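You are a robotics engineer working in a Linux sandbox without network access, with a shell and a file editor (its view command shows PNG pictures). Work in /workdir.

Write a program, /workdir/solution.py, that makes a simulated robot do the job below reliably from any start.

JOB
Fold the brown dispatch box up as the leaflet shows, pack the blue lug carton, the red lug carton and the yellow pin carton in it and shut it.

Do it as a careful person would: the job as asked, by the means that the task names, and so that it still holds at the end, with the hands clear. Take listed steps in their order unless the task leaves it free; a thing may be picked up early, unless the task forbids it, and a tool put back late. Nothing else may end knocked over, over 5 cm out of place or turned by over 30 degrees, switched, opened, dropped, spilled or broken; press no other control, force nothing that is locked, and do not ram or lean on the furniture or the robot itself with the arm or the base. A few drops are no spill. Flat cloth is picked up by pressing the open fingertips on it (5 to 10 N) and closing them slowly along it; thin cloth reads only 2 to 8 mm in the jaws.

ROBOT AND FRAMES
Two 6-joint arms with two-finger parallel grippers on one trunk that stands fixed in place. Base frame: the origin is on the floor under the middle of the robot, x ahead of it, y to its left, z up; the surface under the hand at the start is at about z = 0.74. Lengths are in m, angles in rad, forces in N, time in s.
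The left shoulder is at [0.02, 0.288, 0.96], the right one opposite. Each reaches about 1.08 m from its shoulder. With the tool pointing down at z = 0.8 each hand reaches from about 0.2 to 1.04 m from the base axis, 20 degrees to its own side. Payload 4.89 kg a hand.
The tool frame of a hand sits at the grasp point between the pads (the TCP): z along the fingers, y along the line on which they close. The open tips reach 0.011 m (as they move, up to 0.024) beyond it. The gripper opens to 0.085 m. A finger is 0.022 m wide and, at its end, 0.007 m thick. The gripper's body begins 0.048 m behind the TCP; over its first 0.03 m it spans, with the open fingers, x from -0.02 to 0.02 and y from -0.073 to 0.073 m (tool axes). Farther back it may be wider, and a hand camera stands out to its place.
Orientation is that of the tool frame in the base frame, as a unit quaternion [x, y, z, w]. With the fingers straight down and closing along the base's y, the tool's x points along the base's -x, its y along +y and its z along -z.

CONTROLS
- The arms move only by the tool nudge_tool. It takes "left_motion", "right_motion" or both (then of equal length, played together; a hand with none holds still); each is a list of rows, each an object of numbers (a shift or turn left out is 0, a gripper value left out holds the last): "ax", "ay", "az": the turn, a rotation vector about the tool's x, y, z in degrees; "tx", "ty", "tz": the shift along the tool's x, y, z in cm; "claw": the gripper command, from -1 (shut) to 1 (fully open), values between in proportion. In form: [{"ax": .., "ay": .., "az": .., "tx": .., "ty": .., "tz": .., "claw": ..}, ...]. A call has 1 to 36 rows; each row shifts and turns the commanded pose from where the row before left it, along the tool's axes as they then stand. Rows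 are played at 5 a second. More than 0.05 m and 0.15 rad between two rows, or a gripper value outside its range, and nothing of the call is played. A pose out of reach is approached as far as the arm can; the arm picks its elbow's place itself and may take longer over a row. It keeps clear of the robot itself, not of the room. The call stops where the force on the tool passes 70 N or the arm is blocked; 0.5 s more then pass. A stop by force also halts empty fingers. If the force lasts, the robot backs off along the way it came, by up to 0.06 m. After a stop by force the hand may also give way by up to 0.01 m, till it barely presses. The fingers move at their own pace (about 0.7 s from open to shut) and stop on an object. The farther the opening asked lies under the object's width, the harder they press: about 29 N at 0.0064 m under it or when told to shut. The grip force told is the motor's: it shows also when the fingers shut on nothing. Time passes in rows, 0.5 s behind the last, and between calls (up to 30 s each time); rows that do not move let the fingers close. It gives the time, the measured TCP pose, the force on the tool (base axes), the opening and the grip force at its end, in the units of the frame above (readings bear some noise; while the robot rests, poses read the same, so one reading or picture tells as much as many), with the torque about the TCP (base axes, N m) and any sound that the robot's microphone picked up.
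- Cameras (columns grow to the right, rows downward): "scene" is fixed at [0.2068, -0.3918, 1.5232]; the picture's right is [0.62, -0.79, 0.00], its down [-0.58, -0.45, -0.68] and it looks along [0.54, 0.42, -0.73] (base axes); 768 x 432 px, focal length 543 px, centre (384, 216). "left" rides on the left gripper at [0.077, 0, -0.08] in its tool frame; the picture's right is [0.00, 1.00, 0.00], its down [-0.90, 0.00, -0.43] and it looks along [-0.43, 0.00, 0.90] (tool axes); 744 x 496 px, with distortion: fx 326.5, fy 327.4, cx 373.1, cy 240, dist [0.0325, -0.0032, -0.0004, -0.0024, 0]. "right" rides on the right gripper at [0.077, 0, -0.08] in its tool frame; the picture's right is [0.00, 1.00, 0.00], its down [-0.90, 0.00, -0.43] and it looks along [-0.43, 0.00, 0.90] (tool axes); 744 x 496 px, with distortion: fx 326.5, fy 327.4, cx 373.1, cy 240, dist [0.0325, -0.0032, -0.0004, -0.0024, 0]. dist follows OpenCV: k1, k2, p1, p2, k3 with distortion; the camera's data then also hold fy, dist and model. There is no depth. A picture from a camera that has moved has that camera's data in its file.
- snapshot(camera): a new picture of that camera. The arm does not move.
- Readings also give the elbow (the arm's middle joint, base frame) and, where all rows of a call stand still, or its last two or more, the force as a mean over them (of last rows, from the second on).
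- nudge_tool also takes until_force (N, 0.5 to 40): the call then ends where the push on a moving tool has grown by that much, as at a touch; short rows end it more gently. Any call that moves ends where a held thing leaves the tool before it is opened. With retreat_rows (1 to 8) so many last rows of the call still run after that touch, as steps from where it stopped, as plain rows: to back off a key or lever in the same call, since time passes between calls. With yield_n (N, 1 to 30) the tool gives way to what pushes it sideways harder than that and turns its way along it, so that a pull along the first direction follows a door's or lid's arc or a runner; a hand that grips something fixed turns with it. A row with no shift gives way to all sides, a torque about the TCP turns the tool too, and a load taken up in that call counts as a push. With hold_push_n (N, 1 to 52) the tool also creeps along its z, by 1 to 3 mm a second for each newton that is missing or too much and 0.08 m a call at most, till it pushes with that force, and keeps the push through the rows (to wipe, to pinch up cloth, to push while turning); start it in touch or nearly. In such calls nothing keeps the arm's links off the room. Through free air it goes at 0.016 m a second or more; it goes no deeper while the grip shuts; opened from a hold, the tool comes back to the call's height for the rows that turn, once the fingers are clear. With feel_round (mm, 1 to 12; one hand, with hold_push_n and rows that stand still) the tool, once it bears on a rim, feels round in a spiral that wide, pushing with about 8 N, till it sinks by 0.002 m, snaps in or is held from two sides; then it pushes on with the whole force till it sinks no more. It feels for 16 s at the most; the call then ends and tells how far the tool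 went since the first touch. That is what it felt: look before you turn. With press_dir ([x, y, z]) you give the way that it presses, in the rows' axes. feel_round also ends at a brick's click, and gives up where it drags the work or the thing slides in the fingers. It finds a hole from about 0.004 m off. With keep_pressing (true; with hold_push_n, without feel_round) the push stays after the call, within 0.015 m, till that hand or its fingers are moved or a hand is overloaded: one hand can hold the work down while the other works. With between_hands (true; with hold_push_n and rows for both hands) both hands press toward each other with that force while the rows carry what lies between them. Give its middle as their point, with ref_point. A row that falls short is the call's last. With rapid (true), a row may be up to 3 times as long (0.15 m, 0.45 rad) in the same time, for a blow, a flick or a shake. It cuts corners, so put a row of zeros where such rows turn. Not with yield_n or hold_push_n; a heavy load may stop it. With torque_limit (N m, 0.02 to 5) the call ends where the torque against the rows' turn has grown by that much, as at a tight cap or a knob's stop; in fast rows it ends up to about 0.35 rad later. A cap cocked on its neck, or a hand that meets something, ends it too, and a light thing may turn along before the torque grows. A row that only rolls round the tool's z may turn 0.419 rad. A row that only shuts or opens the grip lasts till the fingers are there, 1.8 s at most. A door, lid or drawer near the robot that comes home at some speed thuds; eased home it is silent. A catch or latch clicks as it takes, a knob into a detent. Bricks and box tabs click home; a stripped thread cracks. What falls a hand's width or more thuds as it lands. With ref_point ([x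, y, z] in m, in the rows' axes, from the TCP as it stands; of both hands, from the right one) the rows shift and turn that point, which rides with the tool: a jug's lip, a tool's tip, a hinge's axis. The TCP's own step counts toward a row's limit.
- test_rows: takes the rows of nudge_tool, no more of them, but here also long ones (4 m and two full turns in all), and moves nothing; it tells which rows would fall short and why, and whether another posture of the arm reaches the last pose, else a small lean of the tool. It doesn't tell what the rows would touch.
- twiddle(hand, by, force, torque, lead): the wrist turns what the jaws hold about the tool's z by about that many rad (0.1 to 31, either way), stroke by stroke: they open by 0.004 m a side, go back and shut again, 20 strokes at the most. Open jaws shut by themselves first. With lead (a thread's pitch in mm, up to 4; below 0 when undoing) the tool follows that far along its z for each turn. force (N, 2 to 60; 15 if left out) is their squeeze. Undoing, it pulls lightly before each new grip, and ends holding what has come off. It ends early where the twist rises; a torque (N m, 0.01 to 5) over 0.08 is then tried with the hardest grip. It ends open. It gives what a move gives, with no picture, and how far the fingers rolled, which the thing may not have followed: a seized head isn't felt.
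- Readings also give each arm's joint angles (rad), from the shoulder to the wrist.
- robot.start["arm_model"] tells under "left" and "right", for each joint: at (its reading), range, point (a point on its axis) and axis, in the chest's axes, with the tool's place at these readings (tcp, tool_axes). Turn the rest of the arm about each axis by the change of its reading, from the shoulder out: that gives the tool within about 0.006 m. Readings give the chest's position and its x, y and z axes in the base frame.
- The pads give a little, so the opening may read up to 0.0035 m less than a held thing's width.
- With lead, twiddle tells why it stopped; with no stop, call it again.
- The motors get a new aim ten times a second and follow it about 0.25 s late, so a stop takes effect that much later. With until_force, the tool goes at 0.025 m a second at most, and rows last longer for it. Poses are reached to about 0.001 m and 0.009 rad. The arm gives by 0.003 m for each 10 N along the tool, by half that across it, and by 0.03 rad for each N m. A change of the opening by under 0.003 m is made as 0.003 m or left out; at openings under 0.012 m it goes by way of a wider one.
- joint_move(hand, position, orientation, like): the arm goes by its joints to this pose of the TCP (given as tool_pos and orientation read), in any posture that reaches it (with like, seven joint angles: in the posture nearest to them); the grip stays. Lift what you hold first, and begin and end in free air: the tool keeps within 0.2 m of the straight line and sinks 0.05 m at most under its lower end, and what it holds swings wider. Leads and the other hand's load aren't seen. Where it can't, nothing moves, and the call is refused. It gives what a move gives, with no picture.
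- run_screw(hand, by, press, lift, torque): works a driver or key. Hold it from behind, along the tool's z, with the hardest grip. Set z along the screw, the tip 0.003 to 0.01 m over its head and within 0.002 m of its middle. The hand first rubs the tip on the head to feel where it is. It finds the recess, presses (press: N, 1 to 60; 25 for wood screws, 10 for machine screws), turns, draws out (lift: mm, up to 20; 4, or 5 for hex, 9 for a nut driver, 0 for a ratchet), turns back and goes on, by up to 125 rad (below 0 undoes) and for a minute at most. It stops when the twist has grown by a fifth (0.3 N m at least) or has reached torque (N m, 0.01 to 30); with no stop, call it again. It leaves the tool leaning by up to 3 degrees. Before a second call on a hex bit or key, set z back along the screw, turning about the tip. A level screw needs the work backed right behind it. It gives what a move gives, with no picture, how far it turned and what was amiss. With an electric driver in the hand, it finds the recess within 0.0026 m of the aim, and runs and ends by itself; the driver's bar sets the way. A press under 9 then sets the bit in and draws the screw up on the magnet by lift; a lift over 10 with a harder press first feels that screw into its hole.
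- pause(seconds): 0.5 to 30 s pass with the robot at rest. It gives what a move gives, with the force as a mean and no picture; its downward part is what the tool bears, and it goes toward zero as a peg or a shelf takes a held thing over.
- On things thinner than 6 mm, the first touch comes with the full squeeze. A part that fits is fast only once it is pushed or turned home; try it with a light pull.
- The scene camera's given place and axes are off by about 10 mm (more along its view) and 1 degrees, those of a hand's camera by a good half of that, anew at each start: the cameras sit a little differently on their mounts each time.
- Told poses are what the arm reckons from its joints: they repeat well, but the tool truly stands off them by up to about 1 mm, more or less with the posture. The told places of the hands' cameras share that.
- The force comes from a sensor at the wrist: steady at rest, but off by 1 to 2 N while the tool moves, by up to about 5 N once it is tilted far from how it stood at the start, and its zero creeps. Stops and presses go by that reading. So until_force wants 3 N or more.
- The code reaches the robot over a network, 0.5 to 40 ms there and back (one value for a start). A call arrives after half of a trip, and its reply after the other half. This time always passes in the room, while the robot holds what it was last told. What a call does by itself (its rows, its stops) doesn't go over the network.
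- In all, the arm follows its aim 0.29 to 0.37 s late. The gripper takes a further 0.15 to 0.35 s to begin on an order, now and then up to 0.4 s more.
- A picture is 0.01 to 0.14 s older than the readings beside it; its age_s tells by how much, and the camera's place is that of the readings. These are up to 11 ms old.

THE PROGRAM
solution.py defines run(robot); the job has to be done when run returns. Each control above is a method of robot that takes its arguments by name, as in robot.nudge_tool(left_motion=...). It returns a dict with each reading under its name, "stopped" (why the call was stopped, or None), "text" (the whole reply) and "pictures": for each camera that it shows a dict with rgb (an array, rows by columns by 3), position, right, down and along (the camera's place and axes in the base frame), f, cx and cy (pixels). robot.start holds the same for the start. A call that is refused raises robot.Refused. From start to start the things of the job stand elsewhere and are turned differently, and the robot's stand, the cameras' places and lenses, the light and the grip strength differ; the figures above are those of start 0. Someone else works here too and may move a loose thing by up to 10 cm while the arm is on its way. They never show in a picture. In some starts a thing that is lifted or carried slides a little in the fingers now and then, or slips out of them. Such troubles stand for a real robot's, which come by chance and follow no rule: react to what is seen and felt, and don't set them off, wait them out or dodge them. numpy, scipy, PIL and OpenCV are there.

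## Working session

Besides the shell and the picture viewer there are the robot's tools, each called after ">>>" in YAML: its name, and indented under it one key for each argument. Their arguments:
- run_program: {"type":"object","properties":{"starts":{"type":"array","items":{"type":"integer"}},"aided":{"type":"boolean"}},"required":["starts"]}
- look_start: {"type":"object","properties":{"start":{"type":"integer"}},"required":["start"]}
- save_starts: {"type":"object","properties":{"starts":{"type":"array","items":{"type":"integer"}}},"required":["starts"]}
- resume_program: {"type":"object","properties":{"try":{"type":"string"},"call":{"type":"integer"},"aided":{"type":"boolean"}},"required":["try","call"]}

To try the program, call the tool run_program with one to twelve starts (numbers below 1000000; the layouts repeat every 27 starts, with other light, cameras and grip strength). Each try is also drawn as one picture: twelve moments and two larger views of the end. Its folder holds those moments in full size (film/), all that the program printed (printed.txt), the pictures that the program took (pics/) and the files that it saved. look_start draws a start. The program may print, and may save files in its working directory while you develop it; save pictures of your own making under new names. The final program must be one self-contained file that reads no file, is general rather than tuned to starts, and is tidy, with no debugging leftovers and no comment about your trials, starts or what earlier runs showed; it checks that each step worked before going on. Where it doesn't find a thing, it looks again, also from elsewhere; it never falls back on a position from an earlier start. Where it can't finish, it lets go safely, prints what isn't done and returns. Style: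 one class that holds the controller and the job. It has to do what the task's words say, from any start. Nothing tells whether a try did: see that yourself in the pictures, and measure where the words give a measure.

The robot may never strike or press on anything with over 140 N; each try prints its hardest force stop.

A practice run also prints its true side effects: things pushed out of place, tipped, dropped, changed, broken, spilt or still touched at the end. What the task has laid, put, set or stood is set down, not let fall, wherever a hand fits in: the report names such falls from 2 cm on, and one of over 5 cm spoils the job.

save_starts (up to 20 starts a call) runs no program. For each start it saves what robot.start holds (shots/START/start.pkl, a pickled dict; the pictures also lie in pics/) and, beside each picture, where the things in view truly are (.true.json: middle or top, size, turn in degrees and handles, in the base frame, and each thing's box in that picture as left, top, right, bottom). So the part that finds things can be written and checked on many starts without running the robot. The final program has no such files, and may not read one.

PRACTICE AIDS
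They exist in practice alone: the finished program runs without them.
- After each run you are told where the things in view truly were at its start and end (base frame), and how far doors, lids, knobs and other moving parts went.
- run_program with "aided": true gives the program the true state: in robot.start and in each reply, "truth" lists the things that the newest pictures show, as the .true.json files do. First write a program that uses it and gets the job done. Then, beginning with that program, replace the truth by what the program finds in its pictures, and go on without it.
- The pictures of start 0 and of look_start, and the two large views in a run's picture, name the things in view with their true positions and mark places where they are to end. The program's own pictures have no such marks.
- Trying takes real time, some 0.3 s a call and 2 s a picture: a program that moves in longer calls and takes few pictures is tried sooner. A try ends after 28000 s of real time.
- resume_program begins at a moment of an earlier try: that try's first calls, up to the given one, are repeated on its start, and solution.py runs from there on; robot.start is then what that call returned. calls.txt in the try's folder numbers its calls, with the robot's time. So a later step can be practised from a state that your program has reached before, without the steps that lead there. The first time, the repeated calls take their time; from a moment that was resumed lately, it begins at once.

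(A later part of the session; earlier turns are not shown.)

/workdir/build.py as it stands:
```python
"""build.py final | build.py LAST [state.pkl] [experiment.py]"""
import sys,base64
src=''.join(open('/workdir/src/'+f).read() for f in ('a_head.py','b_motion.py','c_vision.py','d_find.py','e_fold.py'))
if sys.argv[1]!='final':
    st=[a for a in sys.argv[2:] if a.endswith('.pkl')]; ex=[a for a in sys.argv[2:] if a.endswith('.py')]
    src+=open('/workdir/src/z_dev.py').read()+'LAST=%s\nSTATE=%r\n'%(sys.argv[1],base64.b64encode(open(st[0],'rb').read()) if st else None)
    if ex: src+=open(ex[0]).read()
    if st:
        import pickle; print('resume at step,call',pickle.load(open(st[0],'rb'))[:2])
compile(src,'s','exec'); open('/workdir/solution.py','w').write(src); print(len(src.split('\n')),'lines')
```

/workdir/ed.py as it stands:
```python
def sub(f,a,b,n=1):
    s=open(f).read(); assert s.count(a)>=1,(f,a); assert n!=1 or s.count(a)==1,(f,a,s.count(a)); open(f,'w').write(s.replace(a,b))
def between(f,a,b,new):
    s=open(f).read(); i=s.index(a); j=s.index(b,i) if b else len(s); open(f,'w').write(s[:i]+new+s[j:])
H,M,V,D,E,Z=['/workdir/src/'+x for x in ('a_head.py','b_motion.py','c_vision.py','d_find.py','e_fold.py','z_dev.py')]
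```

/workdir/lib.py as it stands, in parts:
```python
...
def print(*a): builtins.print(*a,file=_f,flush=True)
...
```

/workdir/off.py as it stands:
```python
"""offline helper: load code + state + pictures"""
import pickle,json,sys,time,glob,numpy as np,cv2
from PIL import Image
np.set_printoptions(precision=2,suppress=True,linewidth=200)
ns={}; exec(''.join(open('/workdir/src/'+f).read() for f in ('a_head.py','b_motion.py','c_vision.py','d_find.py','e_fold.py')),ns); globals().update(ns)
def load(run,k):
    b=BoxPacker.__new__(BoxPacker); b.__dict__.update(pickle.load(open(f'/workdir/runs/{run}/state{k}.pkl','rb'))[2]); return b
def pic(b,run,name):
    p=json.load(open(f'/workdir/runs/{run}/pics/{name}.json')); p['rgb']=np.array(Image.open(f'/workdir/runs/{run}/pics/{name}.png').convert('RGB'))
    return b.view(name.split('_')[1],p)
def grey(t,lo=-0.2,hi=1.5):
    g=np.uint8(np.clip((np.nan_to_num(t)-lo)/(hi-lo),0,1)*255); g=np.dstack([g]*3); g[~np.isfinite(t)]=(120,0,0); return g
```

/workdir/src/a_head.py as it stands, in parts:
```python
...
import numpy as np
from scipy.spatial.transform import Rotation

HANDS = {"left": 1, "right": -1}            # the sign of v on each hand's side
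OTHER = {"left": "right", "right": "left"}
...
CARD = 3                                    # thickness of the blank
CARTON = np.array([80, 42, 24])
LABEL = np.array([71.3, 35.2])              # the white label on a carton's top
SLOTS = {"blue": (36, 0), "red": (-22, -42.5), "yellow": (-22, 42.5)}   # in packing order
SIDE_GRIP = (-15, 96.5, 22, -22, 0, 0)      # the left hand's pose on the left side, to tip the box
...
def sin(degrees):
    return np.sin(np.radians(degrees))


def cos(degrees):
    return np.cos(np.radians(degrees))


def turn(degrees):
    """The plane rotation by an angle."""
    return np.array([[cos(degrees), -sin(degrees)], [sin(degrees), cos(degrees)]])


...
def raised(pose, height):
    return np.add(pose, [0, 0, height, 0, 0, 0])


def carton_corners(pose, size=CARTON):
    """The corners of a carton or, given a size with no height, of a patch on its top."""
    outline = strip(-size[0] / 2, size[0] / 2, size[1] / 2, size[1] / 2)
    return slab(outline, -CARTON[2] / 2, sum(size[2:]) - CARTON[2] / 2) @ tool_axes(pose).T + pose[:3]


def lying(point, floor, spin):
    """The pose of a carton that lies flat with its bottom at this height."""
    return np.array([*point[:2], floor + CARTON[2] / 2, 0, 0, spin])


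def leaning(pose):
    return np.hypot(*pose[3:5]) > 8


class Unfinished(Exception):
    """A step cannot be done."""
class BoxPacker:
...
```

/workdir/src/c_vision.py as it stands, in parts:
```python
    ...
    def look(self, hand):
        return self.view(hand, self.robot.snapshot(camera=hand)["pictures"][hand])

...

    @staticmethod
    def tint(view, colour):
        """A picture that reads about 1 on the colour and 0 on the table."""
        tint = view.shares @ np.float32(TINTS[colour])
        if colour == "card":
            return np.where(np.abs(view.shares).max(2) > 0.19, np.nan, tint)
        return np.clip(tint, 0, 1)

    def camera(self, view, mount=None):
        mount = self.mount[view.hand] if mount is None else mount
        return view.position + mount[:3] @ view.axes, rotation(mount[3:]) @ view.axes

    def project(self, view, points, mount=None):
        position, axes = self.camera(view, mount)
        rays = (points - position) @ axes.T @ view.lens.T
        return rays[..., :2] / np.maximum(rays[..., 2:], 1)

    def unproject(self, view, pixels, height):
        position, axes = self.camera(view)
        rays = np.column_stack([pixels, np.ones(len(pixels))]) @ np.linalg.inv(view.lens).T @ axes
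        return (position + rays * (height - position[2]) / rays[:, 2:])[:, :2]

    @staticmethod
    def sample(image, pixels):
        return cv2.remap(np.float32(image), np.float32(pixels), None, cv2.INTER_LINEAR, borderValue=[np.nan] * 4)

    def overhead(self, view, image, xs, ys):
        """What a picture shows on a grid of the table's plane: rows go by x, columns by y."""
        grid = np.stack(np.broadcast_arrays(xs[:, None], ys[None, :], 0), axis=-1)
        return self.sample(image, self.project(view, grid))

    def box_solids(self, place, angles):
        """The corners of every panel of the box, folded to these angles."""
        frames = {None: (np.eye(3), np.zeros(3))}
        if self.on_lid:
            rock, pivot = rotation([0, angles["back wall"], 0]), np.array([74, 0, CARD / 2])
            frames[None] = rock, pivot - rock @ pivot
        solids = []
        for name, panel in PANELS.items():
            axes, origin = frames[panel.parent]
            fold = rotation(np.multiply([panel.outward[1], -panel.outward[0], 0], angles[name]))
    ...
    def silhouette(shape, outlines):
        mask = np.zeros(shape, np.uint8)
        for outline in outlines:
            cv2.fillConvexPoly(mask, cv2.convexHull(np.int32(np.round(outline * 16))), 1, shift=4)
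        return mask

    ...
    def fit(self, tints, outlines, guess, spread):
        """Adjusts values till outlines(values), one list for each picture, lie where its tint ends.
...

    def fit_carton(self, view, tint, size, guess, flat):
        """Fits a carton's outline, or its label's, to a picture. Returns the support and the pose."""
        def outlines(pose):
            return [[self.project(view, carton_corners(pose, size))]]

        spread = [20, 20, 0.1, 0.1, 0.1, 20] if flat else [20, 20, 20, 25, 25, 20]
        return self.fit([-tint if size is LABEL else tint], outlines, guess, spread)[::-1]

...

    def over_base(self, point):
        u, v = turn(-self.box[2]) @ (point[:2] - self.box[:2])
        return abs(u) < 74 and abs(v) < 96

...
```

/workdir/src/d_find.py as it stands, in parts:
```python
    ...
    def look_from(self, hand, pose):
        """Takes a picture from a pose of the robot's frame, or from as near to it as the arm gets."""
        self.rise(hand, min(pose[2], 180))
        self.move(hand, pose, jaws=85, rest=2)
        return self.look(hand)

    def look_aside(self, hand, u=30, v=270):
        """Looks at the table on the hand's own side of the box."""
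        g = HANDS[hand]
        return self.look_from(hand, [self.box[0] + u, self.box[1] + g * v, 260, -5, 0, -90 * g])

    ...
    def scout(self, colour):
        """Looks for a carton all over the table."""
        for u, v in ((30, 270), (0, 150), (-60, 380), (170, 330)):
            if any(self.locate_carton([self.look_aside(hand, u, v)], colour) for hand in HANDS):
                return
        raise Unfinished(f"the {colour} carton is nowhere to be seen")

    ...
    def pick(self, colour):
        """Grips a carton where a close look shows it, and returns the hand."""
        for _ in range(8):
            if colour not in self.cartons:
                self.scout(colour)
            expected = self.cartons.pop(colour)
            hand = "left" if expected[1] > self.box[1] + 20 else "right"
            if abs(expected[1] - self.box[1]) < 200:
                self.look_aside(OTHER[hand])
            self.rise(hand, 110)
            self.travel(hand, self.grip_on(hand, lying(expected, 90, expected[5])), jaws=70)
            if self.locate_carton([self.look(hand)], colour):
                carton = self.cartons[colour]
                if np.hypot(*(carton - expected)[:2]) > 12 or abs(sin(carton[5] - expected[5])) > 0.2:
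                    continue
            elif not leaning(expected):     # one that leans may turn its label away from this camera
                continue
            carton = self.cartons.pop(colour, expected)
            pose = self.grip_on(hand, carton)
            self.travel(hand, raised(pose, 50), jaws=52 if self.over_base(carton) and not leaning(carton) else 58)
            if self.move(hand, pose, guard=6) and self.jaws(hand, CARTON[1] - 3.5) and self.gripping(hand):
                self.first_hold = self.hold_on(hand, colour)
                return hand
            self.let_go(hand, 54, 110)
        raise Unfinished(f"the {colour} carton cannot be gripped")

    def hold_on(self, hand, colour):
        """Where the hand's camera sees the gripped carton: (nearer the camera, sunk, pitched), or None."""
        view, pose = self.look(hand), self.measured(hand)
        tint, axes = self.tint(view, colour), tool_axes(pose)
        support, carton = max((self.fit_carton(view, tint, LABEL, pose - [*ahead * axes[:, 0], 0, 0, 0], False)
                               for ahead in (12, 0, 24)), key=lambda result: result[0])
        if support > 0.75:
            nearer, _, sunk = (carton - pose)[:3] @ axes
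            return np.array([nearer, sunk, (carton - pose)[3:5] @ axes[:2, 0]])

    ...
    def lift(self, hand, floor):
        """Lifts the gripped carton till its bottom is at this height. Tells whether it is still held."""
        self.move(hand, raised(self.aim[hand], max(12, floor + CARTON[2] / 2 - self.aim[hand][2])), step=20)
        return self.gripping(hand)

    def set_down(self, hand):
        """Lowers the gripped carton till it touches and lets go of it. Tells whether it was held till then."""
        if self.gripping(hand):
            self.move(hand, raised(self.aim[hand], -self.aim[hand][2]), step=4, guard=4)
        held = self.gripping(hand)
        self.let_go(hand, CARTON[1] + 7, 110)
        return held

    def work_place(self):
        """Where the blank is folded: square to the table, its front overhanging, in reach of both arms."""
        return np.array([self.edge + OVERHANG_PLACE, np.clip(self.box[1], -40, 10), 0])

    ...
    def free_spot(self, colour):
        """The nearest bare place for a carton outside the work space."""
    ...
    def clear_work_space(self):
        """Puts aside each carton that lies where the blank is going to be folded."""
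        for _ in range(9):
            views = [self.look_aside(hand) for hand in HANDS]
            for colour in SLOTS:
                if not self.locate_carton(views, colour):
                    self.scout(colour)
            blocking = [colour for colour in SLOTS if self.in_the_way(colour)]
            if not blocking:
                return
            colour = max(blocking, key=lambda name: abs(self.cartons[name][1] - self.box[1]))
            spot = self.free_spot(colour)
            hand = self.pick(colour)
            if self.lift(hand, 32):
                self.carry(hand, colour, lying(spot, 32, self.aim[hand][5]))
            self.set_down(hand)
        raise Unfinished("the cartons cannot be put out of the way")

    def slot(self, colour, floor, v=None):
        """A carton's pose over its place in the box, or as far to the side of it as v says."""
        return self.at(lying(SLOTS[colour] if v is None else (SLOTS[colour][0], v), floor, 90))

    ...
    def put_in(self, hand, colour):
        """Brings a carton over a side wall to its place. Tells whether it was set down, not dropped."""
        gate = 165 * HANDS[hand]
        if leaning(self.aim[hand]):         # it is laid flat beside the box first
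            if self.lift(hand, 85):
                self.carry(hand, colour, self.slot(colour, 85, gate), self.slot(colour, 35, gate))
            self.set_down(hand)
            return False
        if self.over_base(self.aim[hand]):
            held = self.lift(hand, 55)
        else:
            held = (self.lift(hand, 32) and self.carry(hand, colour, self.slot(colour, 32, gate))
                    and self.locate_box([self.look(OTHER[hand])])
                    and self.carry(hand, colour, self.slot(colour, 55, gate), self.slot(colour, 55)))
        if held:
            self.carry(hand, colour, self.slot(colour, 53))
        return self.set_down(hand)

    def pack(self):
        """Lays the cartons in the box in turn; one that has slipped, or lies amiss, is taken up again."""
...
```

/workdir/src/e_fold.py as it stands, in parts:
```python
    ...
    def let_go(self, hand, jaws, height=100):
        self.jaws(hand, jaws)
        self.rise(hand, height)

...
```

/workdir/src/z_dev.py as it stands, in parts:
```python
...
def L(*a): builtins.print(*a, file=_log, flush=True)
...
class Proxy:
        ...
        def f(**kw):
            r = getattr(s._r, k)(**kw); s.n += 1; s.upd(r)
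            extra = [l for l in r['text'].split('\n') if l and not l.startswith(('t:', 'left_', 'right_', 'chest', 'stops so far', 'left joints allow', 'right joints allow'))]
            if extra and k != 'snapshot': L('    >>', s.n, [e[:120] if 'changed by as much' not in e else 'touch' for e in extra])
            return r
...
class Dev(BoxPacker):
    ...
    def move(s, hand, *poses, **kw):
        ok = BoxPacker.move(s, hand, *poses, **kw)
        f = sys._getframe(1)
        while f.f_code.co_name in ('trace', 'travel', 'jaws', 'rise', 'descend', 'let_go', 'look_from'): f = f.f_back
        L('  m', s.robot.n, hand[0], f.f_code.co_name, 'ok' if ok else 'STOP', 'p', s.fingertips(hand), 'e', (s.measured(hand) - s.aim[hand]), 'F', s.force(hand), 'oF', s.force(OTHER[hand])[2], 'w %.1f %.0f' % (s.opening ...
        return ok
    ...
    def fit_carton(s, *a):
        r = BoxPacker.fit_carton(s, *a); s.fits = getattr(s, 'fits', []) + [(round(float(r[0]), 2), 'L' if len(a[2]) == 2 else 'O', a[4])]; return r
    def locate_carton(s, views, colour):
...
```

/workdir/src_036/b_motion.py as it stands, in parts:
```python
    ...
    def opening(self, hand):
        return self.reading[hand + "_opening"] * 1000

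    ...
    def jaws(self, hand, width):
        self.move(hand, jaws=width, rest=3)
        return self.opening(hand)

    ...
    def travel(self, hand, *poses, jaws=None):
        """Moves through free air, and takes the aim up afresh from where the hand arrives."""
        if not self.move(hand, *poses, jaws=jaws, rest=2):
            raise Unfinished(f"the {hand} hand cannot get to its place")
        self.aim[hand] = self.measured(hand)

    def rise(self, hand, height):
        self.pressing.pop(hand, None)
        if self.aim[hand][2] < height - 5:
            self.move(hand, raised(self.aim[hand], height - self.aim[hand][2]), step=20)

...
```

View /workdir/v/a.png

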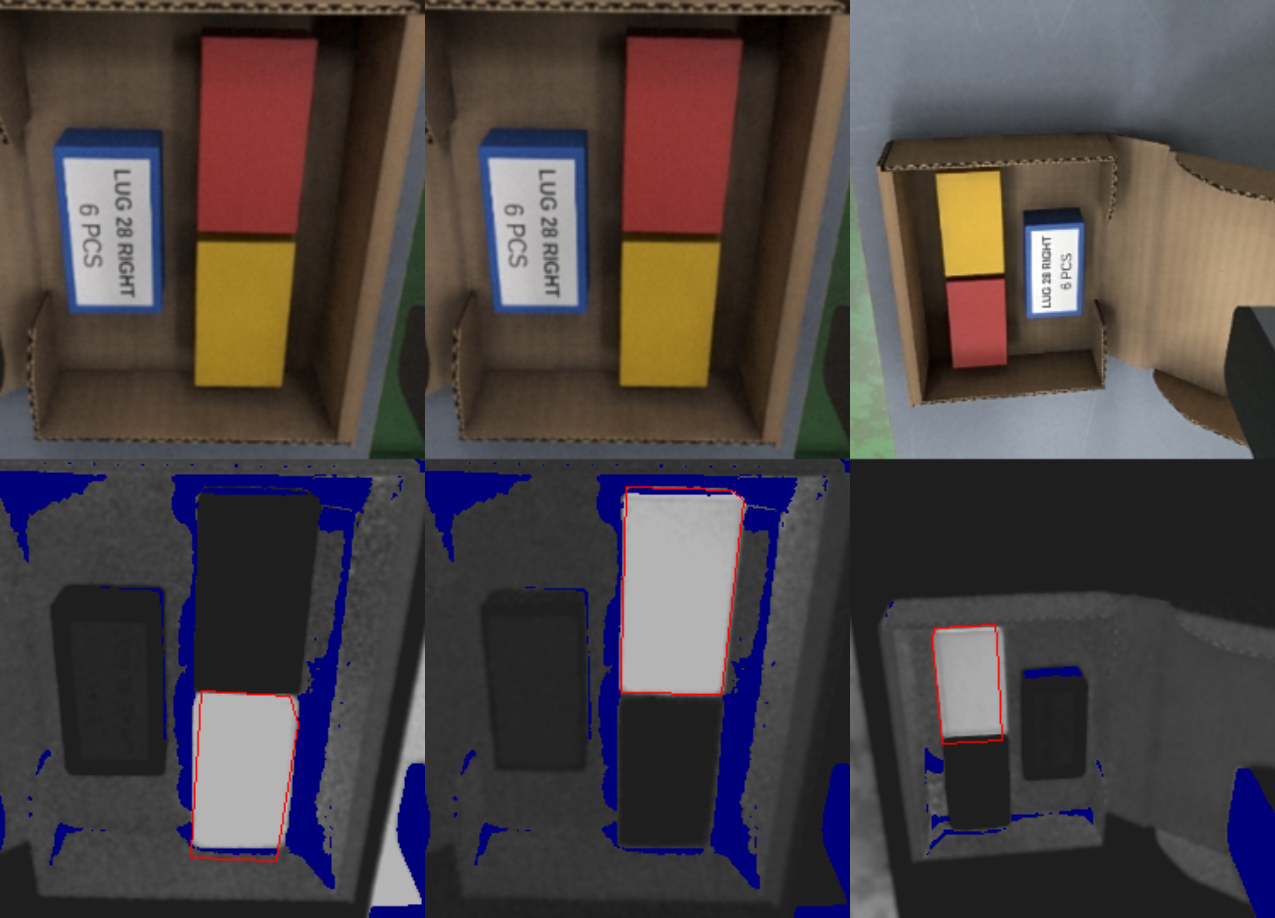

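```bash
cd /workdir && python3 - <<'EOF'
from ed import *
sub(H,'''LABEL = np.array([71.3, 35.2])              # the white label on a carton's top
''','''TOP = CARTON[:2]
LABEL = np.array([71.3, 35.2])              # on a carton's top, unless that has landed upside down
''')
between(V,'    def fit_carton(','    def over_base(','''    def carton_tint(self, view, colour, size):
        """The tint of a carton, or only of its top, which is lit best, if that is the size asked."""
        tint = self.tint(view, colour) * (view.shares.argmax(2) != 1)
        if size is not TOP:
            return tint
        lit = np.where(tint > 0.6, view.brightness, 0)
        return (lit / np.maximum(cv2.dilate(lit, np.ones((41, 41))), 0.3)) ** 2

    def carton_guesses(self, view, tint, size, flat):
        """Rough poses for the patches of a tint, or the labels in them, that are about this size."""
        mask = cv2.morphologyEx(np.uint8(tint > 0.5), cv2.MORPH_CLOSE, np.ones((5, 5), np.uint8))
        height = (CARTON[2] / 2 if size is CARTON else CARTON[2]) + (0 if flat else 20)
        for contour in cv2.findContours(mask, cv2.RETR_LIST, cv2.CHAIN_APPROX_SIMPLE)[0]:
            enclosed = cv2.contourArea(contour, oriented=True) > 0
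            patch = self.unproject(view, cv2.convexHull(contour)[:, 0], height)
            middle, sides, yaw = cv2.minAreaRect(np.float32(patch))
            if enclosed == (size is LABEL) and 0.7 < min(sides) / size[1] < 2 and 0.5 < max(sides) / size[0] < 1.6:
                for spin in (yaw, yaw + 90):
                    for pitch in (0,) if flat else (0, -35, 35):
                        yield (lying(middle, CARD * self.over_base(middle) if flat else 20, spin)
                               + [0, 0, 0, pitch * cos(spin), pitch * sin(spin), 0])

    def fit_carton(self, view, tint, size, guess, flat):
        """Fits the outline of a carton, of its top or of its label. Returns the support and the pose."""
        def outlines(pose):
            return [[self.project(view, carton_corners(pose, size))]]

        spread = [20, 20, 0.1, 0.1, 0.1, 20] if flat else [20, 20, 20, 25, 25, 20]
        return self.fit([-tint if size is LABEL else tint], outlines, guess, spread)[::-1]

    def locate_carton(self, views, colour):
        """Updates a carton's pose, trying first whether it lies flat. Tells whether it was seen."""
        for size, flat in ((LABEL, True), (TOP, True), (CARTON, True), (LABEL, False), (TOP, False)):
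            tints = [self.carton_tint(view, colour, size) for view in views]
            support, pose = max((self.fit_carton(view, tint, size, guess, flat) for view, tint in zip(views, tints)
                                 for guess in self.carton_guesses(view, tint, size, flat)),
                                key=lambda result: result[0], default=(0, None))
            if support > (0.85 if size is TOP else 0.75) and -8 < carton_corners(pose)[:, 2].min() < 35:
                self.cartons[colour] = pose
                return True
        return False

''')
sub(Z,"'L' if len(a[2]) == 2 else 'O'","'L' if a[2] is LABEL else 'T' if a[2] is TOP else 'O'")
sub(D,"self.jaws(hand, CARTON[1] - 3.5)","self.jaws(hand, CARTON[1] - 4)")
sub(D,'''        support, carton = max((self.fit_carton(view, tint, LABEL, pose - [*ahead * axes[:, 0], 0, 0, 0], False)
                               for ahead in (12, 0, 24)), key=lambda result: result[0])
''','''        guesses = (pose - [*ahead * axes[:, 0], 0, 0, 0] for ahead in (12, 0, 24))
        support, carton = max((self.fit_carton(view, tint, LABEL, guess, False) for guess in guesses),
                              key=lambda result: result[0])
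''')
EOF
cat > t3.py <<'EOF'
from off import *
class B(BoxPacker):
    def fit_carton(s,*a):
        r=BoxPacker.fit_carton(s,*a); s.f.append((round(float(r[0]),2),'L' if a[2] is LABEL else 'T' if a[2] is TOP else 'O',a[4])) ; s.last=s.f[-1][1:]; return r
for run,sl in (('039_start3',slice(-13,None)),('038_start3',slice(-16,-8))):
  b=load('036_start3',9); b.__class__=B
  for n in [x.split('/')[-1][:-4] for x in sorted(glob.glob(f'runs/{run}/pics/*.png'))][sl]:
    view=pic(b,run,n); out=n; t0=time.time()
    for c in SLOTS:
        b.f=[]; ok=b.locate_carton([view],c)
        out+=f' | {c[0]} '+(f'{np.round(b.cartons[c]).astype(int)} {b.last[0]}{max(x[0] for x in b.f if x[1:]==b.last)}' if ok else '-')
    print(out,round(time.time()-t0,1))
EOF
python3 t3.py;  python3 t_vis.py | sed 's/.*edge//' | awk '{print}' | grep -E -- '[bry]-|[0-9]{2}\.[0-9] '
```

```text
552_right | b - | r - | y [626   5  15   0   0  90] T0.96 0.1
554_right | b [682 -35  15   0   0  90] O0.8 | r - | y - 0.1
562_right | b [683 -36  15   0   0  90] L1.0 | r [626 -79  15   0   0  90] T1.0 | y [626   5  15   0   0  90] T1.0 0.0
565_left | b [683 -35  15   0   0  90] L1.0 | r [626 -79  15   0   0  90] T1.0 | y [626   6  15   0   0  90] T1.0 0.0
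566_right | b [684 -36  15   0   0  90] L1.0 | r [626 -78  15   0   0  90] T0.98 | y [626   6  15   0   0  91] T1.0 0.0
568_left | b [683 -36  15   0   0  90] O1.0 | r [626 -78  15   0   0  90] T1.0 | y [627   8  17  -2  -4  90] T1.0 0.1
570_right | b [683 -34  15   0   0  90] O0.85 | r [627 -82  21   0   5  91] T1.0 | y [626   6  15   0   0  90] T1.0 0.1
572_left | b [683 -35  15   0   0  90] L1.0 | r [626 -78  15   0   0  90] T1.0 | y [625   6  15   0   0  90] T1.0 0.0
574_right | b [683 -37  15   0   0  90] L1.0 | r [626 -79  15   0   0  90] T1.0 | y [626   6  15   0   0  90] T1.0 0.0
576_left | b - | r [626 -78  15   0   0  90] T1.0 | y [634  13  36 -72  31  30] T1.0 0.1
578_right | b - | r [615 -89  35  55 -23  30] T1.0 | y [626   6  15   0   0  90] T1.0 0.1
580_left | b - | r - | y - 0.1
582_right | b [682 -34  15   0   0  91] O0.81 | r - | y - 0.1
493_left | b [683 -36  15   0   0  90] O0.93 | r - | y [778 176  12   0   0  87] L1.0 0.0
496_right | b - | r - | y [780 176  12   0   0  87] O1.0 0.1
498_left | b [683 -36  15   0   0  90] O0.96 | r - | y [778 176  12   0   0  87] L1.0 0.0
501_right | b [684 -36  15   0   0  91] O0.83 | r - | y - 0.1
503_left | b [683 -35  15   0   0  90] L1.0 | r [ 627 -111   39    1   31   89] L1.0 | y [778 175  12   0   0  87] L1.0 0.0
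505_left | b [684 -36  15   0   0  90] O0.96 | r - | y [778 176  12   0   0  87] L1.0 0.0
507_right | b [684 -35  15   0   0  88] O0.82 | r - | y - 0.1
509_left | b [683 -36  15   0   0  90] O0.89 | r - | y [778 176  12   0   0  87] L1.0 0.0
 545  b[ 9.  -3.2 -0.3] r[12.1 -2.5  0. ] y[-2.6 -0.  -2.4] t 0.2 0.1 0.1 0.1
 600  b[  5.1 -11.9   0.4] r[2.8 3.7 1.5] y[-4.2 -0.1  0.8] t 0.2 0.1 0.1 0.0
 541  b[-4.2  2.6 -0.4] r[ -0.3 -18.4  -0.5] y[ -4.2 -15.8  -0. ] t 0.2 0.1 0.1 0.1
 494  b[  2.3 -11.9  -0.4] r[  5.7 -11.7  -0.3] y[ 4.5 -1.3  0.1] t 0.2 0.1 0.1 0.1
 451  b- r[ -2.  -10.6  -0.1] y[-2.5  2.4 -0.1] t 0.2 0.1 0.1 0.1
 500  b[ 3.6  1.4 -0.5] r[ 6.   0.1 -0. ] y[-12.4  -1.1   0.5] t 0.2 0.1 0.1 0.0
```

```bash
cd /workdir && cat > x_drop.py <<'EOF'
def experiment(d):
    drops={'blue':[(-84,51),(-104,51)],'red':[(-80,51),(-90,51)],'yellow':[(76,51),(108,51)]}
    orig=d.carry
    def carry(hand,colour,*route):
        if len(route)==2 and drops[colour] and route[0][2]<80:
            v,z=drops[colour].pop(0)
            if not orig(hand,colour,route[0],d.slot(colour,55,v),d.slot(colour,z,v)): return False
            d.jaws(hand,60); L('DROPPED',colour); return False
        return orig(hand,colour,*route)
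    d.carry=carry
    for _ in range(2):
        try: d.pack(); break
        except Unfinished as e: L('UNFINISHED',e)
EOF
python3 build.py 9 runs/036_start3/state8.pkl x_drop.py
```

```text
resume at step,call (8, 348)
1206 lines
```

>>> resume_program:
  try: "036_start3"
  call: 348
  aided: true

```text
start 3: the program ran to its end; ended at 975 s after 170 calls; force stops 0; side effects: none; picture: runs/040_start3/film.png
truly, at the start (base frame, m): brown dispatch box middle [0.712, -0.073, 0.741], turned -90.0 degrees; blue lug carton middle [0.682, -0.273, 0.752], turned 37.0 degrees; brown dispatch box inside top [0.713, -0.073, 0.743], turned -90.0 degrees; red lug carton middle [0.811, -0.304, 0.752], turned 52.0 degrees; yellow pin carton middle [0.78, 0.176, 0.752], turned -3.0 degrees; brown dispatch box right front ear middle [0.613, -0.193, 0.741], turned to -0.0 degrees (shut 90.0, open 0.0); brown dispatch box right side middle [0.713, -0.193, 0.741], turned to 0.0 degrees (shut 90.0, open 0.0); brown dispatch box left front ear middle [0.612, 0.045, 0.741], turned to -0.0 degrees (shut 90.0, open 0.0); brown dispatch box right back ear middle [0.809, -0.192, 0.741], turned to 0.0 degrees (shut 90.0, open 0.0); brown dispatch box left side middle [0.711, 0.046, 0.741], turned to 0.0 degrees (shut 90.0, open 0.0); brown dispatch box front wall middle [0.615, -0.074, 0.741], turned to -0.0 degrees (shut 90.0, open 0.0); brown dispatch box wall top middle [0.589, -0.074, 0.741], turned to -0.0 degrees (shut 90.0, open 0.0); brown dispatch box inner wall middle [0.564, -0.075, 0.741], turned to -0.0 degrees (shut 90.0, open 0.0); brown dispatch box left back ear middle [0.807, 0.046, 0.741], turned to 0.0 degrees (shut 90.0, open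 0.0); brown dispatch box right lid wing middle [0.904, -0.181, 0.741], turned to 0.0 degrees (shut 90.0, open 0.0); brown dispatch box back wall middle [0.808, -0.073, 0.741], turned to -0.0 degrees (shut 90.0, open 0.0)
truly, at the end (base frame, m): brown dispatch box middle [0.651, -0.035, 0.741], turned -90.0 degrees; blue lug carton middle [0.686, -0.087, 0.783], turned -1.0 degrees; brown dispatch box inside top [0.652, -0.035, 0.743], turned -90.0 degrees; red lug carton middle [0.762, -0.335, 0.752], turned 52.0 degrees; yellow pin carton middle [0.78, 0.176, 0.752], turned -3.0 degrees; brown dispatch box right back ear middle [0.721, -0.106, 0.763], turned to 90.0 degrees (shut 90.0, open 0.0); brown dispatch box right side middle [0.651, -0.131, 0.764], turned to 91.6 degrees (shut 90.0, open 0.0); brown dispatch box back wall middle [0.742, -0.035, 0.756], turned to 38.3 degrees (shut 90.0, open 0.0); brown dispatch box wall top middle [0.579, -0.035, 0.787], turned to 86.9 degrees (shut 90.0, open 0.0); brown dispatch box right lid wing middle [0.806, -0.126, 0.827], turned to 93.4 degrees (shut 90.0, open 0.0); brown dispatch box lid middle [0.814, -0.035, 0.812], turned to -0.2 degrees (shut 90.0, open 0.0); brown dispatch box inner wall middle [0.583, -0.035, 0.765], turned to 92.2 degrees (shut 90.0, open 0.0); brown dispatch box left back ear middle [0.721, 0.035, 0.763], turned to 90.0 degrees (shut 90.0, open 0.0); brown dispatch box front wall middle [0.576, -0.035, 0.764], turned to 89.4 degrees (shut 90.0, open 0.0); brown dispatch box left side middle [0.65, 0.061, 0.764], turned to 91.0 degrees (shut 90.0, open 0.0); brown dispatch box left lid wing middle [0.806, 0.056, 0.827], turned to 92.0 degrees (shut 90.0, open 0.0)
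truly, parts that move: brown dispatch box right front ear turns from 90 (shut) to 0 (open) degrees: -0 at the start, -0 to -0 on the way, -0 at the end; brown dispatch box right side turns from 90 (shut) to 0 (open) degrees: 0 at the start, 0 to 91.6 on the way, 91.6 at the end; brown dispatch box left front ear turns from 90 (shut) to 0 (open) degrees: -0 at the start, -0 to -0 on the way, -0 at the end; brown dispatch box right back ear turns from 90 (shut) to 0 (open) degrees: 0 at the start, 0 to 90 on the way, 90 at the end; brown dispatch box left side turns from 90 (shut) to 0 (open) degrees: 0 at the start, 0 to 91 on the way, 91 at the end; brown dispatch box front wall turns from 90 (shut) to 0 (open) degrees: -0 at the start, -0 to 89.4 on the way, 89.4 at the end; brown dispatch box wall top turns from 90 (shut) to 0 (open) degrees: -0 at the start, -0 to 86.9 on the way, 86.9 at the end; brown dispatch box inner wall turns from 90 (shut) to 0 (open) degrees: -0 at the start, -0 to 92.2 on the way, 92.2 at the end
```

```bash
cd /workdir && W=200 ./lg 040 '^( carton|STEP|UNF|END|DROP|hard)|>>' | sed 's/  */ /g' | awk '!(/yellow True \[77/)' | sed 's/True \[ *[-0-9.]* *[-0-9.]* /[/' | cut -c1-140 | head -70
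```

```text
== 040_start3
 carton 352 blue [12. 0. -0. 126.6] uv [ 11.1 -273.6] err [-0.9 -1.9 -0. 0.6] (0.752, 0) [(1.0, 'L', True)]
DROPPED blue
 carton 368 blue False None uv err (0.783, 90) [(0.61, 'T', False)]
 carton 373 blue False None uv err (0.783, 90) [(0.54, 'O', True)]
 carton 375 blue [15. -0. 0. 84.9] uv [ 38.2 -21.2] err [ 1.6 30.6 -28. -4.1] (0.783, 90) [(0.81, 'O', True)]
 carton 379 blue False None uv err (0.783, 90) [(0.59, 'T', False)]
 carton 381 blue False None uv err (0.783, 90) [(0.42, 'O', True)]
 carton 384 blue [15. -0. 0. 89.7] uv [ 36.2 -21.1] err [ -0.4 30.7 -28. 0.7] (0.783, 90) [(0.82, 'O', True)]
 carton 388 blue False None uv err (0.783, 90) [(0.64, 'T', False)]
 carton 390 blue False None uv err (0.783, 90) [(0.47, 'O', True)]
 carton 393 blue [15. -0. 0. 85.1] uv [ 38.1 -21.7] err [ 1.6 30.1 -28. -3.9] (0.783, 90) [(0.81, 'O', True)]
 carton 397 blue False None uv err (0.783, 90) [(0.66, 'T', False)]
 carton 399 blue False None uv err (0.783, 90) [(0.34, 'O', True)]
 carton 402 blue [15. -0. 0. 84.7] uv [ 38.5 -20.4] err [ 2. 31.4 -28. -4.3] (0.783, 90) [(0.81, 'O', True)]
 carton 406 blue False None uv err (0.783, 90) [(0.6, 'T', False)]
 carton 408 blue False None uv err (0.783, 90) [(0.36, 'O', True)]
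 carton 411 blue [15. -0. 0. 84.9] uv [ 38.1 -21.3] err [ 1.6 30.5 -28. -4.1] (0.783, 90) [(0.81, 'O', True)]
 carton 415 blue False None uv err (0.783, 90) [(0.62, 'T', False)]
 carton 417 blue False None uv err (0.783, 90) [(0.48, 'O', True)]
 carton 420 blue [15. -0. 0. 84.7] uv [ 38.1 -20.7] err [ 1.6 31.1 -28. -4.3] (0.783, 90) [(0.81, 'O', True)]
 carton 424 blue False None uv err (0.783, 90) [(0.59, 'T', False)]
 carton 426 blue False None uv err (0.783, 90) [(0.56, 'O', True)]
 carton 429 blue [15. -0. 0. 84.7] uv [ 38.5 -20.6] err [ 2. 31.2 -28. -4.3] (0.783, 90) [(0.81, 'O', True)]
 carton 433 blue False None uv err (0.783, 90) [(0.58, 'T', False)]
 carton 435 blue False None uv err (0.783, 90) [(0.34, 'O', True)]
 carton 438 blue [15. -0. 0. 85.3] uv [ 38.2 -21. ] err [ 1.7 30.8 -28. -3.7] (0.783, 90) [(0.81, 'O', True)]
 carton 442 blue False None uv err (0.783, 90) [(0.57, 'T', False)]
UNFINISHED the blue carton cannot be gripped
 carton 449 blue False None uv err (0.783, 90) [(0.63, 'O', True)]
 carton 451 blue [15. -0. 0. 84.8] uv [ 38.2 -20.9] err [ 1.6 30.8 -28. -4.2] (0.783, 90) [(0.81, 'O', True)]
 carton 455 blue False None uv err (0.783, 90) [(0.62, 'T', False)]
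 carton 457 blue False None uv err (0.783, 90) [(0.48, 'O', True)]
 carton 460 blue [15. -0. 0. 85.1] uv [ 38.3 -21.2] err [ 1.7 30.5 -28. -3.9] (0.783, 90) [(0.81, 'O', True)]
 carton 464 blue False None uv err (0.783, 90) [(0.61, 'T', False)]
 carton 466 blue False None uv err (0.783, 90) [(0.48, 'O', True)]
 carton 469 blue [15. -0. 0. 84.5] uv [ 38.5 -21.2] err [ 2. 30.4 -28. -4.5] (0.783, 90) [(0.81, 'O', True)]
 carton 473 blue False None uv err (0.783, 90) [(0.59, 'T', False)]
 carton 475 blue False None uv err (0.783, 90) [(0.57, 'O', True)]
 carton 478 blue [15. -0. 0. 84.9] uv [ 38.4 -21.2] err [ 1.8 30.5 -28. -4.1] (0.783, 90) [(0.81, 'O', True)]
 carton 482 blue False None uv err (0.783, 90) [(0.66, 'T', False)]
 carton 484 blue False None uv err (0.783, 90) [(0.57, 'O', True)]
 carton 487 blue [15. -0. 0. 88.1] uv [ 37.3 -20.7] err [ 0.8 31. -28. -0.9] (0.783, 90) [(0.82, 'O', True)]
 carton 491 blue False None uv err (0.783, 90) [(0.62, 'T', False)]
 carton 493 blue False None uv err (0.783, 90) [(0.34, 'O', True)]
 carton 496 blue [15. -0. 0. 85.4] uv [ 38.2 -21.3] err [ 1.6 30.4 -28. -3.6] (0.783, 90) [(0.81, 'O', True)]
 carton 500 blue False None uv err (0.783, 90) [(0.59, 'T', False)]
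 carton 502 blue False None uv err (0.783, 90) [(0.34, 'O', True)]
 carton 505 blue [15. -0. 0. 84.9] uv [ 38.8 -20.7] err [ 2.2 30.9 -28. -4.1] (0.783, 90) [(0.81, 'O', True)]
 carton 509 blue False None uv err (0.783, 90) [(0.59, 'T', False)]
 carton 511 blue False None uv err (0.783, 90) [(0.38, 'O', True)]
 carton 514 blue [15. -0. 0. 88. ] uv [ 37. -21.4] err [ 0.4 30.3 -28. -1. ] (0.783, 90) [(0.78, 'O', True)]
 carton 518 blue False None uv err (0.783, 90) [(0.6, 'T', False)]
UNFINISHED the blue carton cannot be gripped
```

```bash
cd /workdir && python3 - <<'EOF'
from ed import *
sub(H,'''from scipy.spatial.transform''','''from scipy.optimize import differential_evolution
from scipy.spatial.transform''')
sub(H,'''def leaning(pose):
    return np.hypot(*pose[3:5]) > 8


''','')
between(V,'    def carton_guesses(','    def over_base(','''    @staticmethod
    def patches(tint):
        """The contours of the patches of a tint and of the holes in them."""
        mask = cv2.morphologyEx(np.uint8(tint > 0.5), cv2.MORPH_CLOSE, np.ones((5, 5), np.uint8))
        contours = cv2.findContours(mask, cv2.RETR_LIST, cv2.CHAIN_APPROX_SIMPLE)[0]
        return [contour[:, 0] for contour in contours if cv2.contourArea(contour) > 100]

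    def carton_guesses(self, view, tint, size):
        """Rough poses for the patches of a tint, or the labels in them, that are about this size."""
        for contour in self.patches(tint):
            enclosed = cv2.contourArea(contour, oriented=True) > 0
            patch = self.unproject(view, contour, CARTON[2] / 2 if size is CARTON else CARTON[2])
            middle, sides, yaw = cv2.minAreaRect(np.float32(patch))
            if enclosed == (size is LABEL) and 0.7 < min(sides) / size[1] < 2 and 0.5 < max(sides) / size[0] < 1.6:
                for spin in (yaw, yaw + 90):
                    yield lying(middle, CARD * self.over_base(middle), spin)

    def fit_carton(self, view, tint, size, guess, spread=(20, 20, 0.1, 0.1, 0.1, 20)):
        """Fits the outline of a carton, of its top or of its label. Returns the support and the pose."""
        def outlines(pose):
            return [[self.project(view, carton_corners(pose, size))]]

        return self.fit([-tint if size is LABEL else tint], outlines, guess, spread)[::-1]

    def locate_carton(self, views, colour):
        """Updates the pose of a carton that lies flat. Tells whether it was seen."""
        for size in (LABEL, TOP, CARTON):
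            tints = [self.carton_tint(view, colour, size) for view in views]
            support, pose = max((self.fit_carton(view, tint, size, guess) for view, tint in zip(views, tints)
                                 for guess in self.carton_guesses(view, tint, size)),
                                key=lambda result: result[0], default=(0, None))
            if support > (0.85 if size is TOP else 0.75):
                self.cartons[colour] = pose
                return True
        return False

    def locate_tumbled(self, views, colour, near):
        """Like locate_carton for one near a point that leans or stands on end, by its silhouettes."""
        tints = [self.carton_tint(view, colour, CARTON) for view in views]
        votes = [np.where(self.silhouette(tint.shape, self.patches(tint)), 1, -0.3 * np.isfinite(tint))[::2, ::2]
                 for tint in tints]

        def pose(values):
            x, y, z, pitch, spin = values
            return np.array([x, y, z, pitch * cos(spin), pitch * sin(spin), spin])

        def covered(values):
            corners = carton_corners(pose(values))
            return np.concatenate([vote[self.silhouette(vote.shape, [self.project(view, corners) / 2]) > 0]
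                                   for view, vote in zip(views, votes)])

        ranges = [(near[0] - 100, near[0] + 100), (near[1] - 100, near[1] + 100), (10, 65), (-95, 95), (-20, 200)]
        best = differential_evolution(lambda values: -covered(values).sum(), ranges, seed=0, maxiter=80, tol=0.002,
                                      polish=False)
        if -best.fun > max(500, 0.6 * len(covered(best.x))):
            self.cartons[colour] = pose(best.x)
        return colour in self.cartons

''')
sub(D,"self.fit_carton(view, tint, LABEL, guess, False) for guess in guesses),\n                              key","self.fit_carton(view, tint, LABEL, guess, [20] * 6) for guess in guesses),\n                              key")
EOF
grep -n snapshot runs/040_start3/calls.txt | sed -n '8,16p' | cut -c1-80; cat > t3.py <<'EOF'
from off import *
for run,c,sl,true in (('040_start3','blue',slice(-12,-5),(686,-87,43,90)),('038_start3','red',slice(-16,-8),(629,-113,43,56))):
  b=load('036_start3',9)
  names=[x.split('/')[-1][:-4] for x in sorted(glob.glob(f'runs/{run}/pics/*.png'))][sl]
  views=[pic(b,run,n) for n in names]
  for n,v in zip(names,views): print(n,v.position)
  for idx in ((0,1,2),(1,2,3),(0,2,4),(3,4,5),(2,4,6)):
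    b.cartons={}; t0=time.time(); ok=b.locate_tumbled([views[i] for i in idx],c,np.add(true[:2],(20,-40))); print(idx,ok,b.cartons.get(c),true,round(time.time()-t0,1))
EOF
python3 t3.py
```

```text
26:26 50.6 s snapshot
29:29 55.5 s snapshot
32:32 59.1 s snapshot
34:34 63.4 s snapshot
36:36 65.8 s snapshot
38:38 68.5 s snapshot
40:40 69.8 s snapshot
42:42 71.2 s snapshot
44:44 73.1 s snapshot
547_left [668.9 312.  362.7]
550_right [ 670.3 -382.7  364.5]
552_left [669.  311.7 362.7]
554_right [ 680.6 -145.6  207.1]
556_left [668.9 311.9 362.7]
559_right [ 669.1 -382.1  364.3]
561_left [668.9 311.9 362.7]
(0, 1, 2) True [ 686.21 -102.92   50.2     0.18  -51.3    90.2 ] (686, -87, 43, 90) 1.0
(1, 2, 3) True [684.75 -86.15  41.23  -1.15 -92.67  89.29] (686, -87, 43, 90) 0.6
(0, 2, 4) True [685.86 -96.73  58.7   -0.21 -23.12  89.47] (686, -87, 43, 90) 0.9
(3, 4, 5) True [684.9  -86.2   41.28  -1.56 -92.66  89.03] (686, -87, 43, 90) 0.6
(2, 4, 6) True [ 686.5  -114.3    45.21    0.39  -21.48   91.03] (686, -87, 43, 90) 1.0
493_left [670.1 311.2 363.6]
496_right [531.6 -98.9 207.2]
498_left [670.2 311.1 363.6]
501_right [ 669.4 -384.7  363.5]
503_left [639.5 191.4 363.2]
505_left [669.7 310.9 363.2]
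507_right [ 624.6 -200.8  205.5]
509_left [670.4 311.3 363.5]
(0, 1, 2) True [ 628.45 -112.32   41.81   -1.14   56.99   91.14] (629, -113, 43, 56) 0.7
(1, 2, 3) True [ 625.94 -111.51   45.02   -1.06   57.91   91.05] (629, -113, 43, 56) 0.6
(0, 2, 4) True [627.27 -93.33  55.05 -23.51  74.83 107.44] (629, -113, 43, 56) 0.7
(3, 4, 5) True [ 623.81 -108.15   45.34   -8.47   40.08  101.94] (629, -113, 43, 56) 0.8
(2, 4, 6) True [ 625.7  -112.96   41.18   -1.19   57.42   91.18] (629, -113, 43, 56) 0.9
```

```bash
cd /workdir && python3 - <<'EOF'
from ed import *
between(D,'    @staticmethod\n    def grip_on(','    def hold_on(','''    @staticmethod
    def grip_on(hand, carton, offset=12):
        """The upright hand's pose on a carton's long faces, off its middle so as to clear its neighbours."""
        middle = -60 * HANDS[hand]
        spin = (carton[5] - middle + 90) % 180 - 90 + middle
        return np.array([*carton[:2] - turn(spin) @ [offset, 0], carton[2], 0, 0, spin])

    def gripping(self, hand):
        return self.reading[hand + "_grip_force"] > 3 and self.opening(hand) > 15

    def grip(self, hand, pose, jaws):
        """Comes down on a carton and grips it lightly. Tells whether it is held."""
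        self.travel(hand, raised(pose, 50), jaws=jaws)
        if self.move(hand, pose, guard=6) and self.jaws(hand, CARTON[1] - 4) and self.gripping(hand):
            return True
        self.let_go(hand, jaws, 110)
        return False

    def pick(self, colour):
        """Grips a carton where a close look shows it, and returns the hand."""
        for _ in range(10):
            if colour not in self.cartons:
                self.scout(colour)
            expected = self.cartons.pop(colour)
            hand = "left" if expected[1] > self.box[1] + 20 else "right"
            if abs(expected[1] - self.box[1]) < 200:
                self.look_aside(OTHER[hand])
            self.rise(hand, 110)
            self.travel(hand, self.grip_on(hand, lying(expected, 90, expected[5])), jaws=70)
            if not self.locate_carton([self.look(hand)], colour):
                self.lay_flat(hand, colour, expected)
                continue
            carton = self.cartons[colour]
            if np.hypot(*(carton - expected)[:2]) > 12 or abs(sin(carton[5] - expected[5])) > 0.2:
                continue
            if self.grip(hand, self.grip_on(hand, carton), 52 if self.over_base(carton) else 58):
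                self.first_hold = self.hold_on(hand, colour)
                return hand
        raise Unfinished(f"the {colour} carton cannot be gripped")

    def lay_flat(self, hand, colour, near):
        """Looks round a point for a carton that has tumbled, and lays it flat on a free spot."""
        spins = HANDS[hand] * np.array([-160, -70, 20])
        views = [self.look_from(hand, self.grip_on(hand, lying(near, 140, spin), 0) * [1, 1, 1, 1, 1, 0]
                                + [*turn(spin) @ [-60, 0], 0, 0, 0, spin]) for spin in spins]
        if self.locate_tumbled(views, colour, near):
            spot, carton = self.free_spot(colour), self.cartons[colour]
            pitch = np.hypot(*carton[3:5])
            pose = raised(self.grip_on(hand, carton, 0), 8 * (pitch > 50))
            self.travel(hand, raised(pose, 140 - pose[2]))
            if self.grip(hand, pose, 58):
                if self.lift(hand, 90):
                    self.move(hand, (*spot, self.aim[hand][2], *-carton[3:5] * 45 / max(pitch, 45), pose[5]))
                self.set_down(hand, colour)

''')
sub(D,'''        views = [self.look_from(hand, self.grip_on(hand, lying(near, 140, spin), 0) * [1, 1, 1, 1, 1, 0]
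                                + [*turn(spin) @ [-60, 0], 0, 0, 0, spin]) for spin in spins]
''','''        views = [self.look_from(hand, [*near[:2] - turn(spin) @ [60, 0], 150, 0, 0, spin]) for spin in spins]
''')
between(D,'    def set_down(','    def work_place(','''    def set_down(self, hand, colour):
        """Lowers the gripped carton till it touches and lets go of it. Tells whether it was held till then."""
        if self.gripping(hand):
            self.move(hand, raised(self.aim[hand], -self.aim[hand][2]), step=4, guard=4)
        held = self.gripping(hand)
        self.cartons[colour] = lying(self.aim[hand], 0, self.aim[hand][5])
        self.let_go(hand, CARTON[1] + 7, 110)
        return held

''')
sub(D,'''        if leaning(self.aim[hand]):         # it is laid flat beside the box first
            if self.lift(hand, 85):
                self.carry(hand, colour, self.slot(colour, 85, gate), self.slot(colour, 35, gate))
            self.set_down(hand)
            return False
''','')
sub(D,"            self.set_down(hand)\n","            self.set_down(hand, colour)\n")
sub(D,"        return self.set_down(hand)\n","        return self.set_down(hand, colour)\n")
sub(E,"                self.set_down(hand)\n","                self.set_down(hand, None)\n")
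sub(Z,"'T' if a[2] is TOP else 'O', a[4])","'T' if a[2] is TOP else 'O')")
sub(Z,"    def hold_on(","""    def locate_tumbled(s, views, colour, near):
        ok = BoxPacker.locate_tumbled(s, views, colour, near); t = s.robot.T.get(colour)
        L(' carton tumbled', s.robot.n, colour, ok, s.cartons.get(colour), t and (t['centre'], t['tilt'], t['yaw'])); return ok
    def hold_on(""")
EOF
python3 build.py 9 runs/036_start3/state8.pkl x_drop.py
```

```text
resume at step,call (8, 348)
1242 lines
```

>>> resume_program:
  try: "036_start3"
  call: 348
  aided: true

```text
start 3: the program ran to its end; ended at 1191 s after 308 calls; force stops 0; side effects: none; picture: runs/041_start3/film.png
truly, at the start (base frame, m): brown dispatch box middle [0.712, -0.073, 0.741], turned -90.0 degrees; blue lug carton middle [0.682, -0.273, 0.752], turned 37.0 degrees; brown dispatch box inside top [0.713, -0.073, 0.743], turned -90.0 degrees; red lug carton middle [0.811, -0.304, 0.752], turned 52.0 degrees; yellow pin carton middle [0.78, 0.176, 0.752], turned -3.0 degrees; brown dispatch box right front ear middle [0.613, -0.193, 0.741], turned to -0.0 degrees (shut 90.0, open 0.0); brown dispatch box right side middle [0.713, -0.193, 0.741], turned to 0.0 degrees (shut 90.0, open 0.0); brown dispatch box left front ear middle [0.612, 0.045, 0.741], turned to -0.0 degrees (shut 90.0, open 0.0); brown dispatch box right back ear middle [0.809, -0.192, 0.741], turned to 0.0 degrees (shut 90.0, open 0.0); brown dispatch box left side middle [0.711, 0.046, 0.741], turned to 0.0 degrees (shut 90.0, open 0.0); brown dispatch box front wall middle [0.615, -0.074, 0.741], turned to -0.0 degrees (shut 90.0, open 0.0); brown dispatch box wall top middle [0.589,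 -0.074, 0.741], turned to -0.0 degrees (shut 90.0, open 0.0); brown dispatch box inner wall middle [0.564, -0.075, 0.741], turned to -0.0 degrees (shut 90.0, open 0.0); brown dispatch box left back ear middle [0.807, 0.046, 0.741], turned to 0.0 degrees (shut 90.0, open 0.0); brown dispatch box right lid wing middle [0.904, -0.181, 0.741], turned to 0.0 degrees (shut 90.0, open 0.0); brown dispatch box back wall middle [0.808, -0.073, 0.741], turned to -0.0 degrees (shut 90.0, open 0.0)
truly, at the end (base frame, m): brown dispatch box middle [0.65, -0.036, 0.741], turned -90.0 degrees; blue lug carton middle [0.686, -0.035, 0.755], turned 0.0 degrees; brown dispatch box inside top [0.652, -0.036, 0.743], turned -90.0 degrees; red lug carton middle [0.628, -0.078, 0.755], turned 0.0 degrees; yellow pin carton middle [0.628, 0.006, 0.755], turned 1.0 degrees; brown dispatch box wall top middle [0.579, -0.037, 0.787], turned to 86.9 degrees (shut 90.0, open 0.0); brown dispatch box left side middle [0.65, 0.06, 0.764], turned to 91.7 degrees (shut 90.0, open 0.0); brown dispatch box inner wall middle [0.583, -0.037, 0.765], turned to 92.2 degrees (shut 90.0, open 0.0); brown dispatch box left back ear middle [0.721, 0.035, 0.763], turned to 90.0 degrees (shut 90.0, open 0.0); brown dispatch box front wall middle [0.576, -0.037, 0.764], turned to 89.4 degrees (shut 90.0, open 0.0); brown dispatch box back wall middle [0.742, -0.036, 0.756], turned to 38.2 degrees (shut 90.0, open 0.0); brown dispatch box left lid wing middle [0.806, 0.056, 0.827], turned to 92.0 degrees (shut 90.0, open 0.0); brown dispatch box right back ear middle [0.721, -0.106, 0.763], turned to 90.0 degrees (shut 90.0, open 0.0); brown dispatch box right side middle [0.651, -0.132, 0.764], turned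 to 91.5 degrees (shut 90.0, open 0.0); brown dispatch box lid middle [0.814, -0.035, 0.812], turned to -0.3 degrees (shut 90.0, open 0.0); brown dispatch box right lid wing middle [0.807, -0.126, 0.827], turned to 93.3 degrees (shut 90.0, open 0.0)
truly, parts that move: brown dispatch box right front ear turns from 90 (shut) to 0 (open) degrees: -0 at the start, -0 to 89.6 on the way, 89.6 at the end; brown dispatch box right side turns from 90 (shut) to 0 (open) degrees: 0 at the start, 0 to 91.6 on the way, 91.5 at the end; brown dispatch box left front ear turns from 90 (shut) to 0 (open) degrees: -0 at the start, -0 to -0 on the way, -0 at the end; brown dispatch box right back ear turns from 90 (shut) to 0 (open) degrees: 0 at the start, 0 to 90 on the way, 90 at the end; brown dispatch box left side turns from 90 (shut) to 0 (open) degrees: 0 at the start, 0 to 91.7 on the way, 91.7 at the end; brown dispatch box front wall turns from 90 (shut) to 0 (open) degrees: -0 at the start, -0 to 89.4 on the way, 89.4 at the end; brown dispatch box wall top turns from 90 (shut) to 0 (open) degrees: -0 at the start, -0 to 86.9 on the way, 86.9 at the end; brown dispatch box inner wall turns from 90 (shut) to 0 (open) degrees: -0 at the start, -0 to 92.2 on the way, 92.2 at the end
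```

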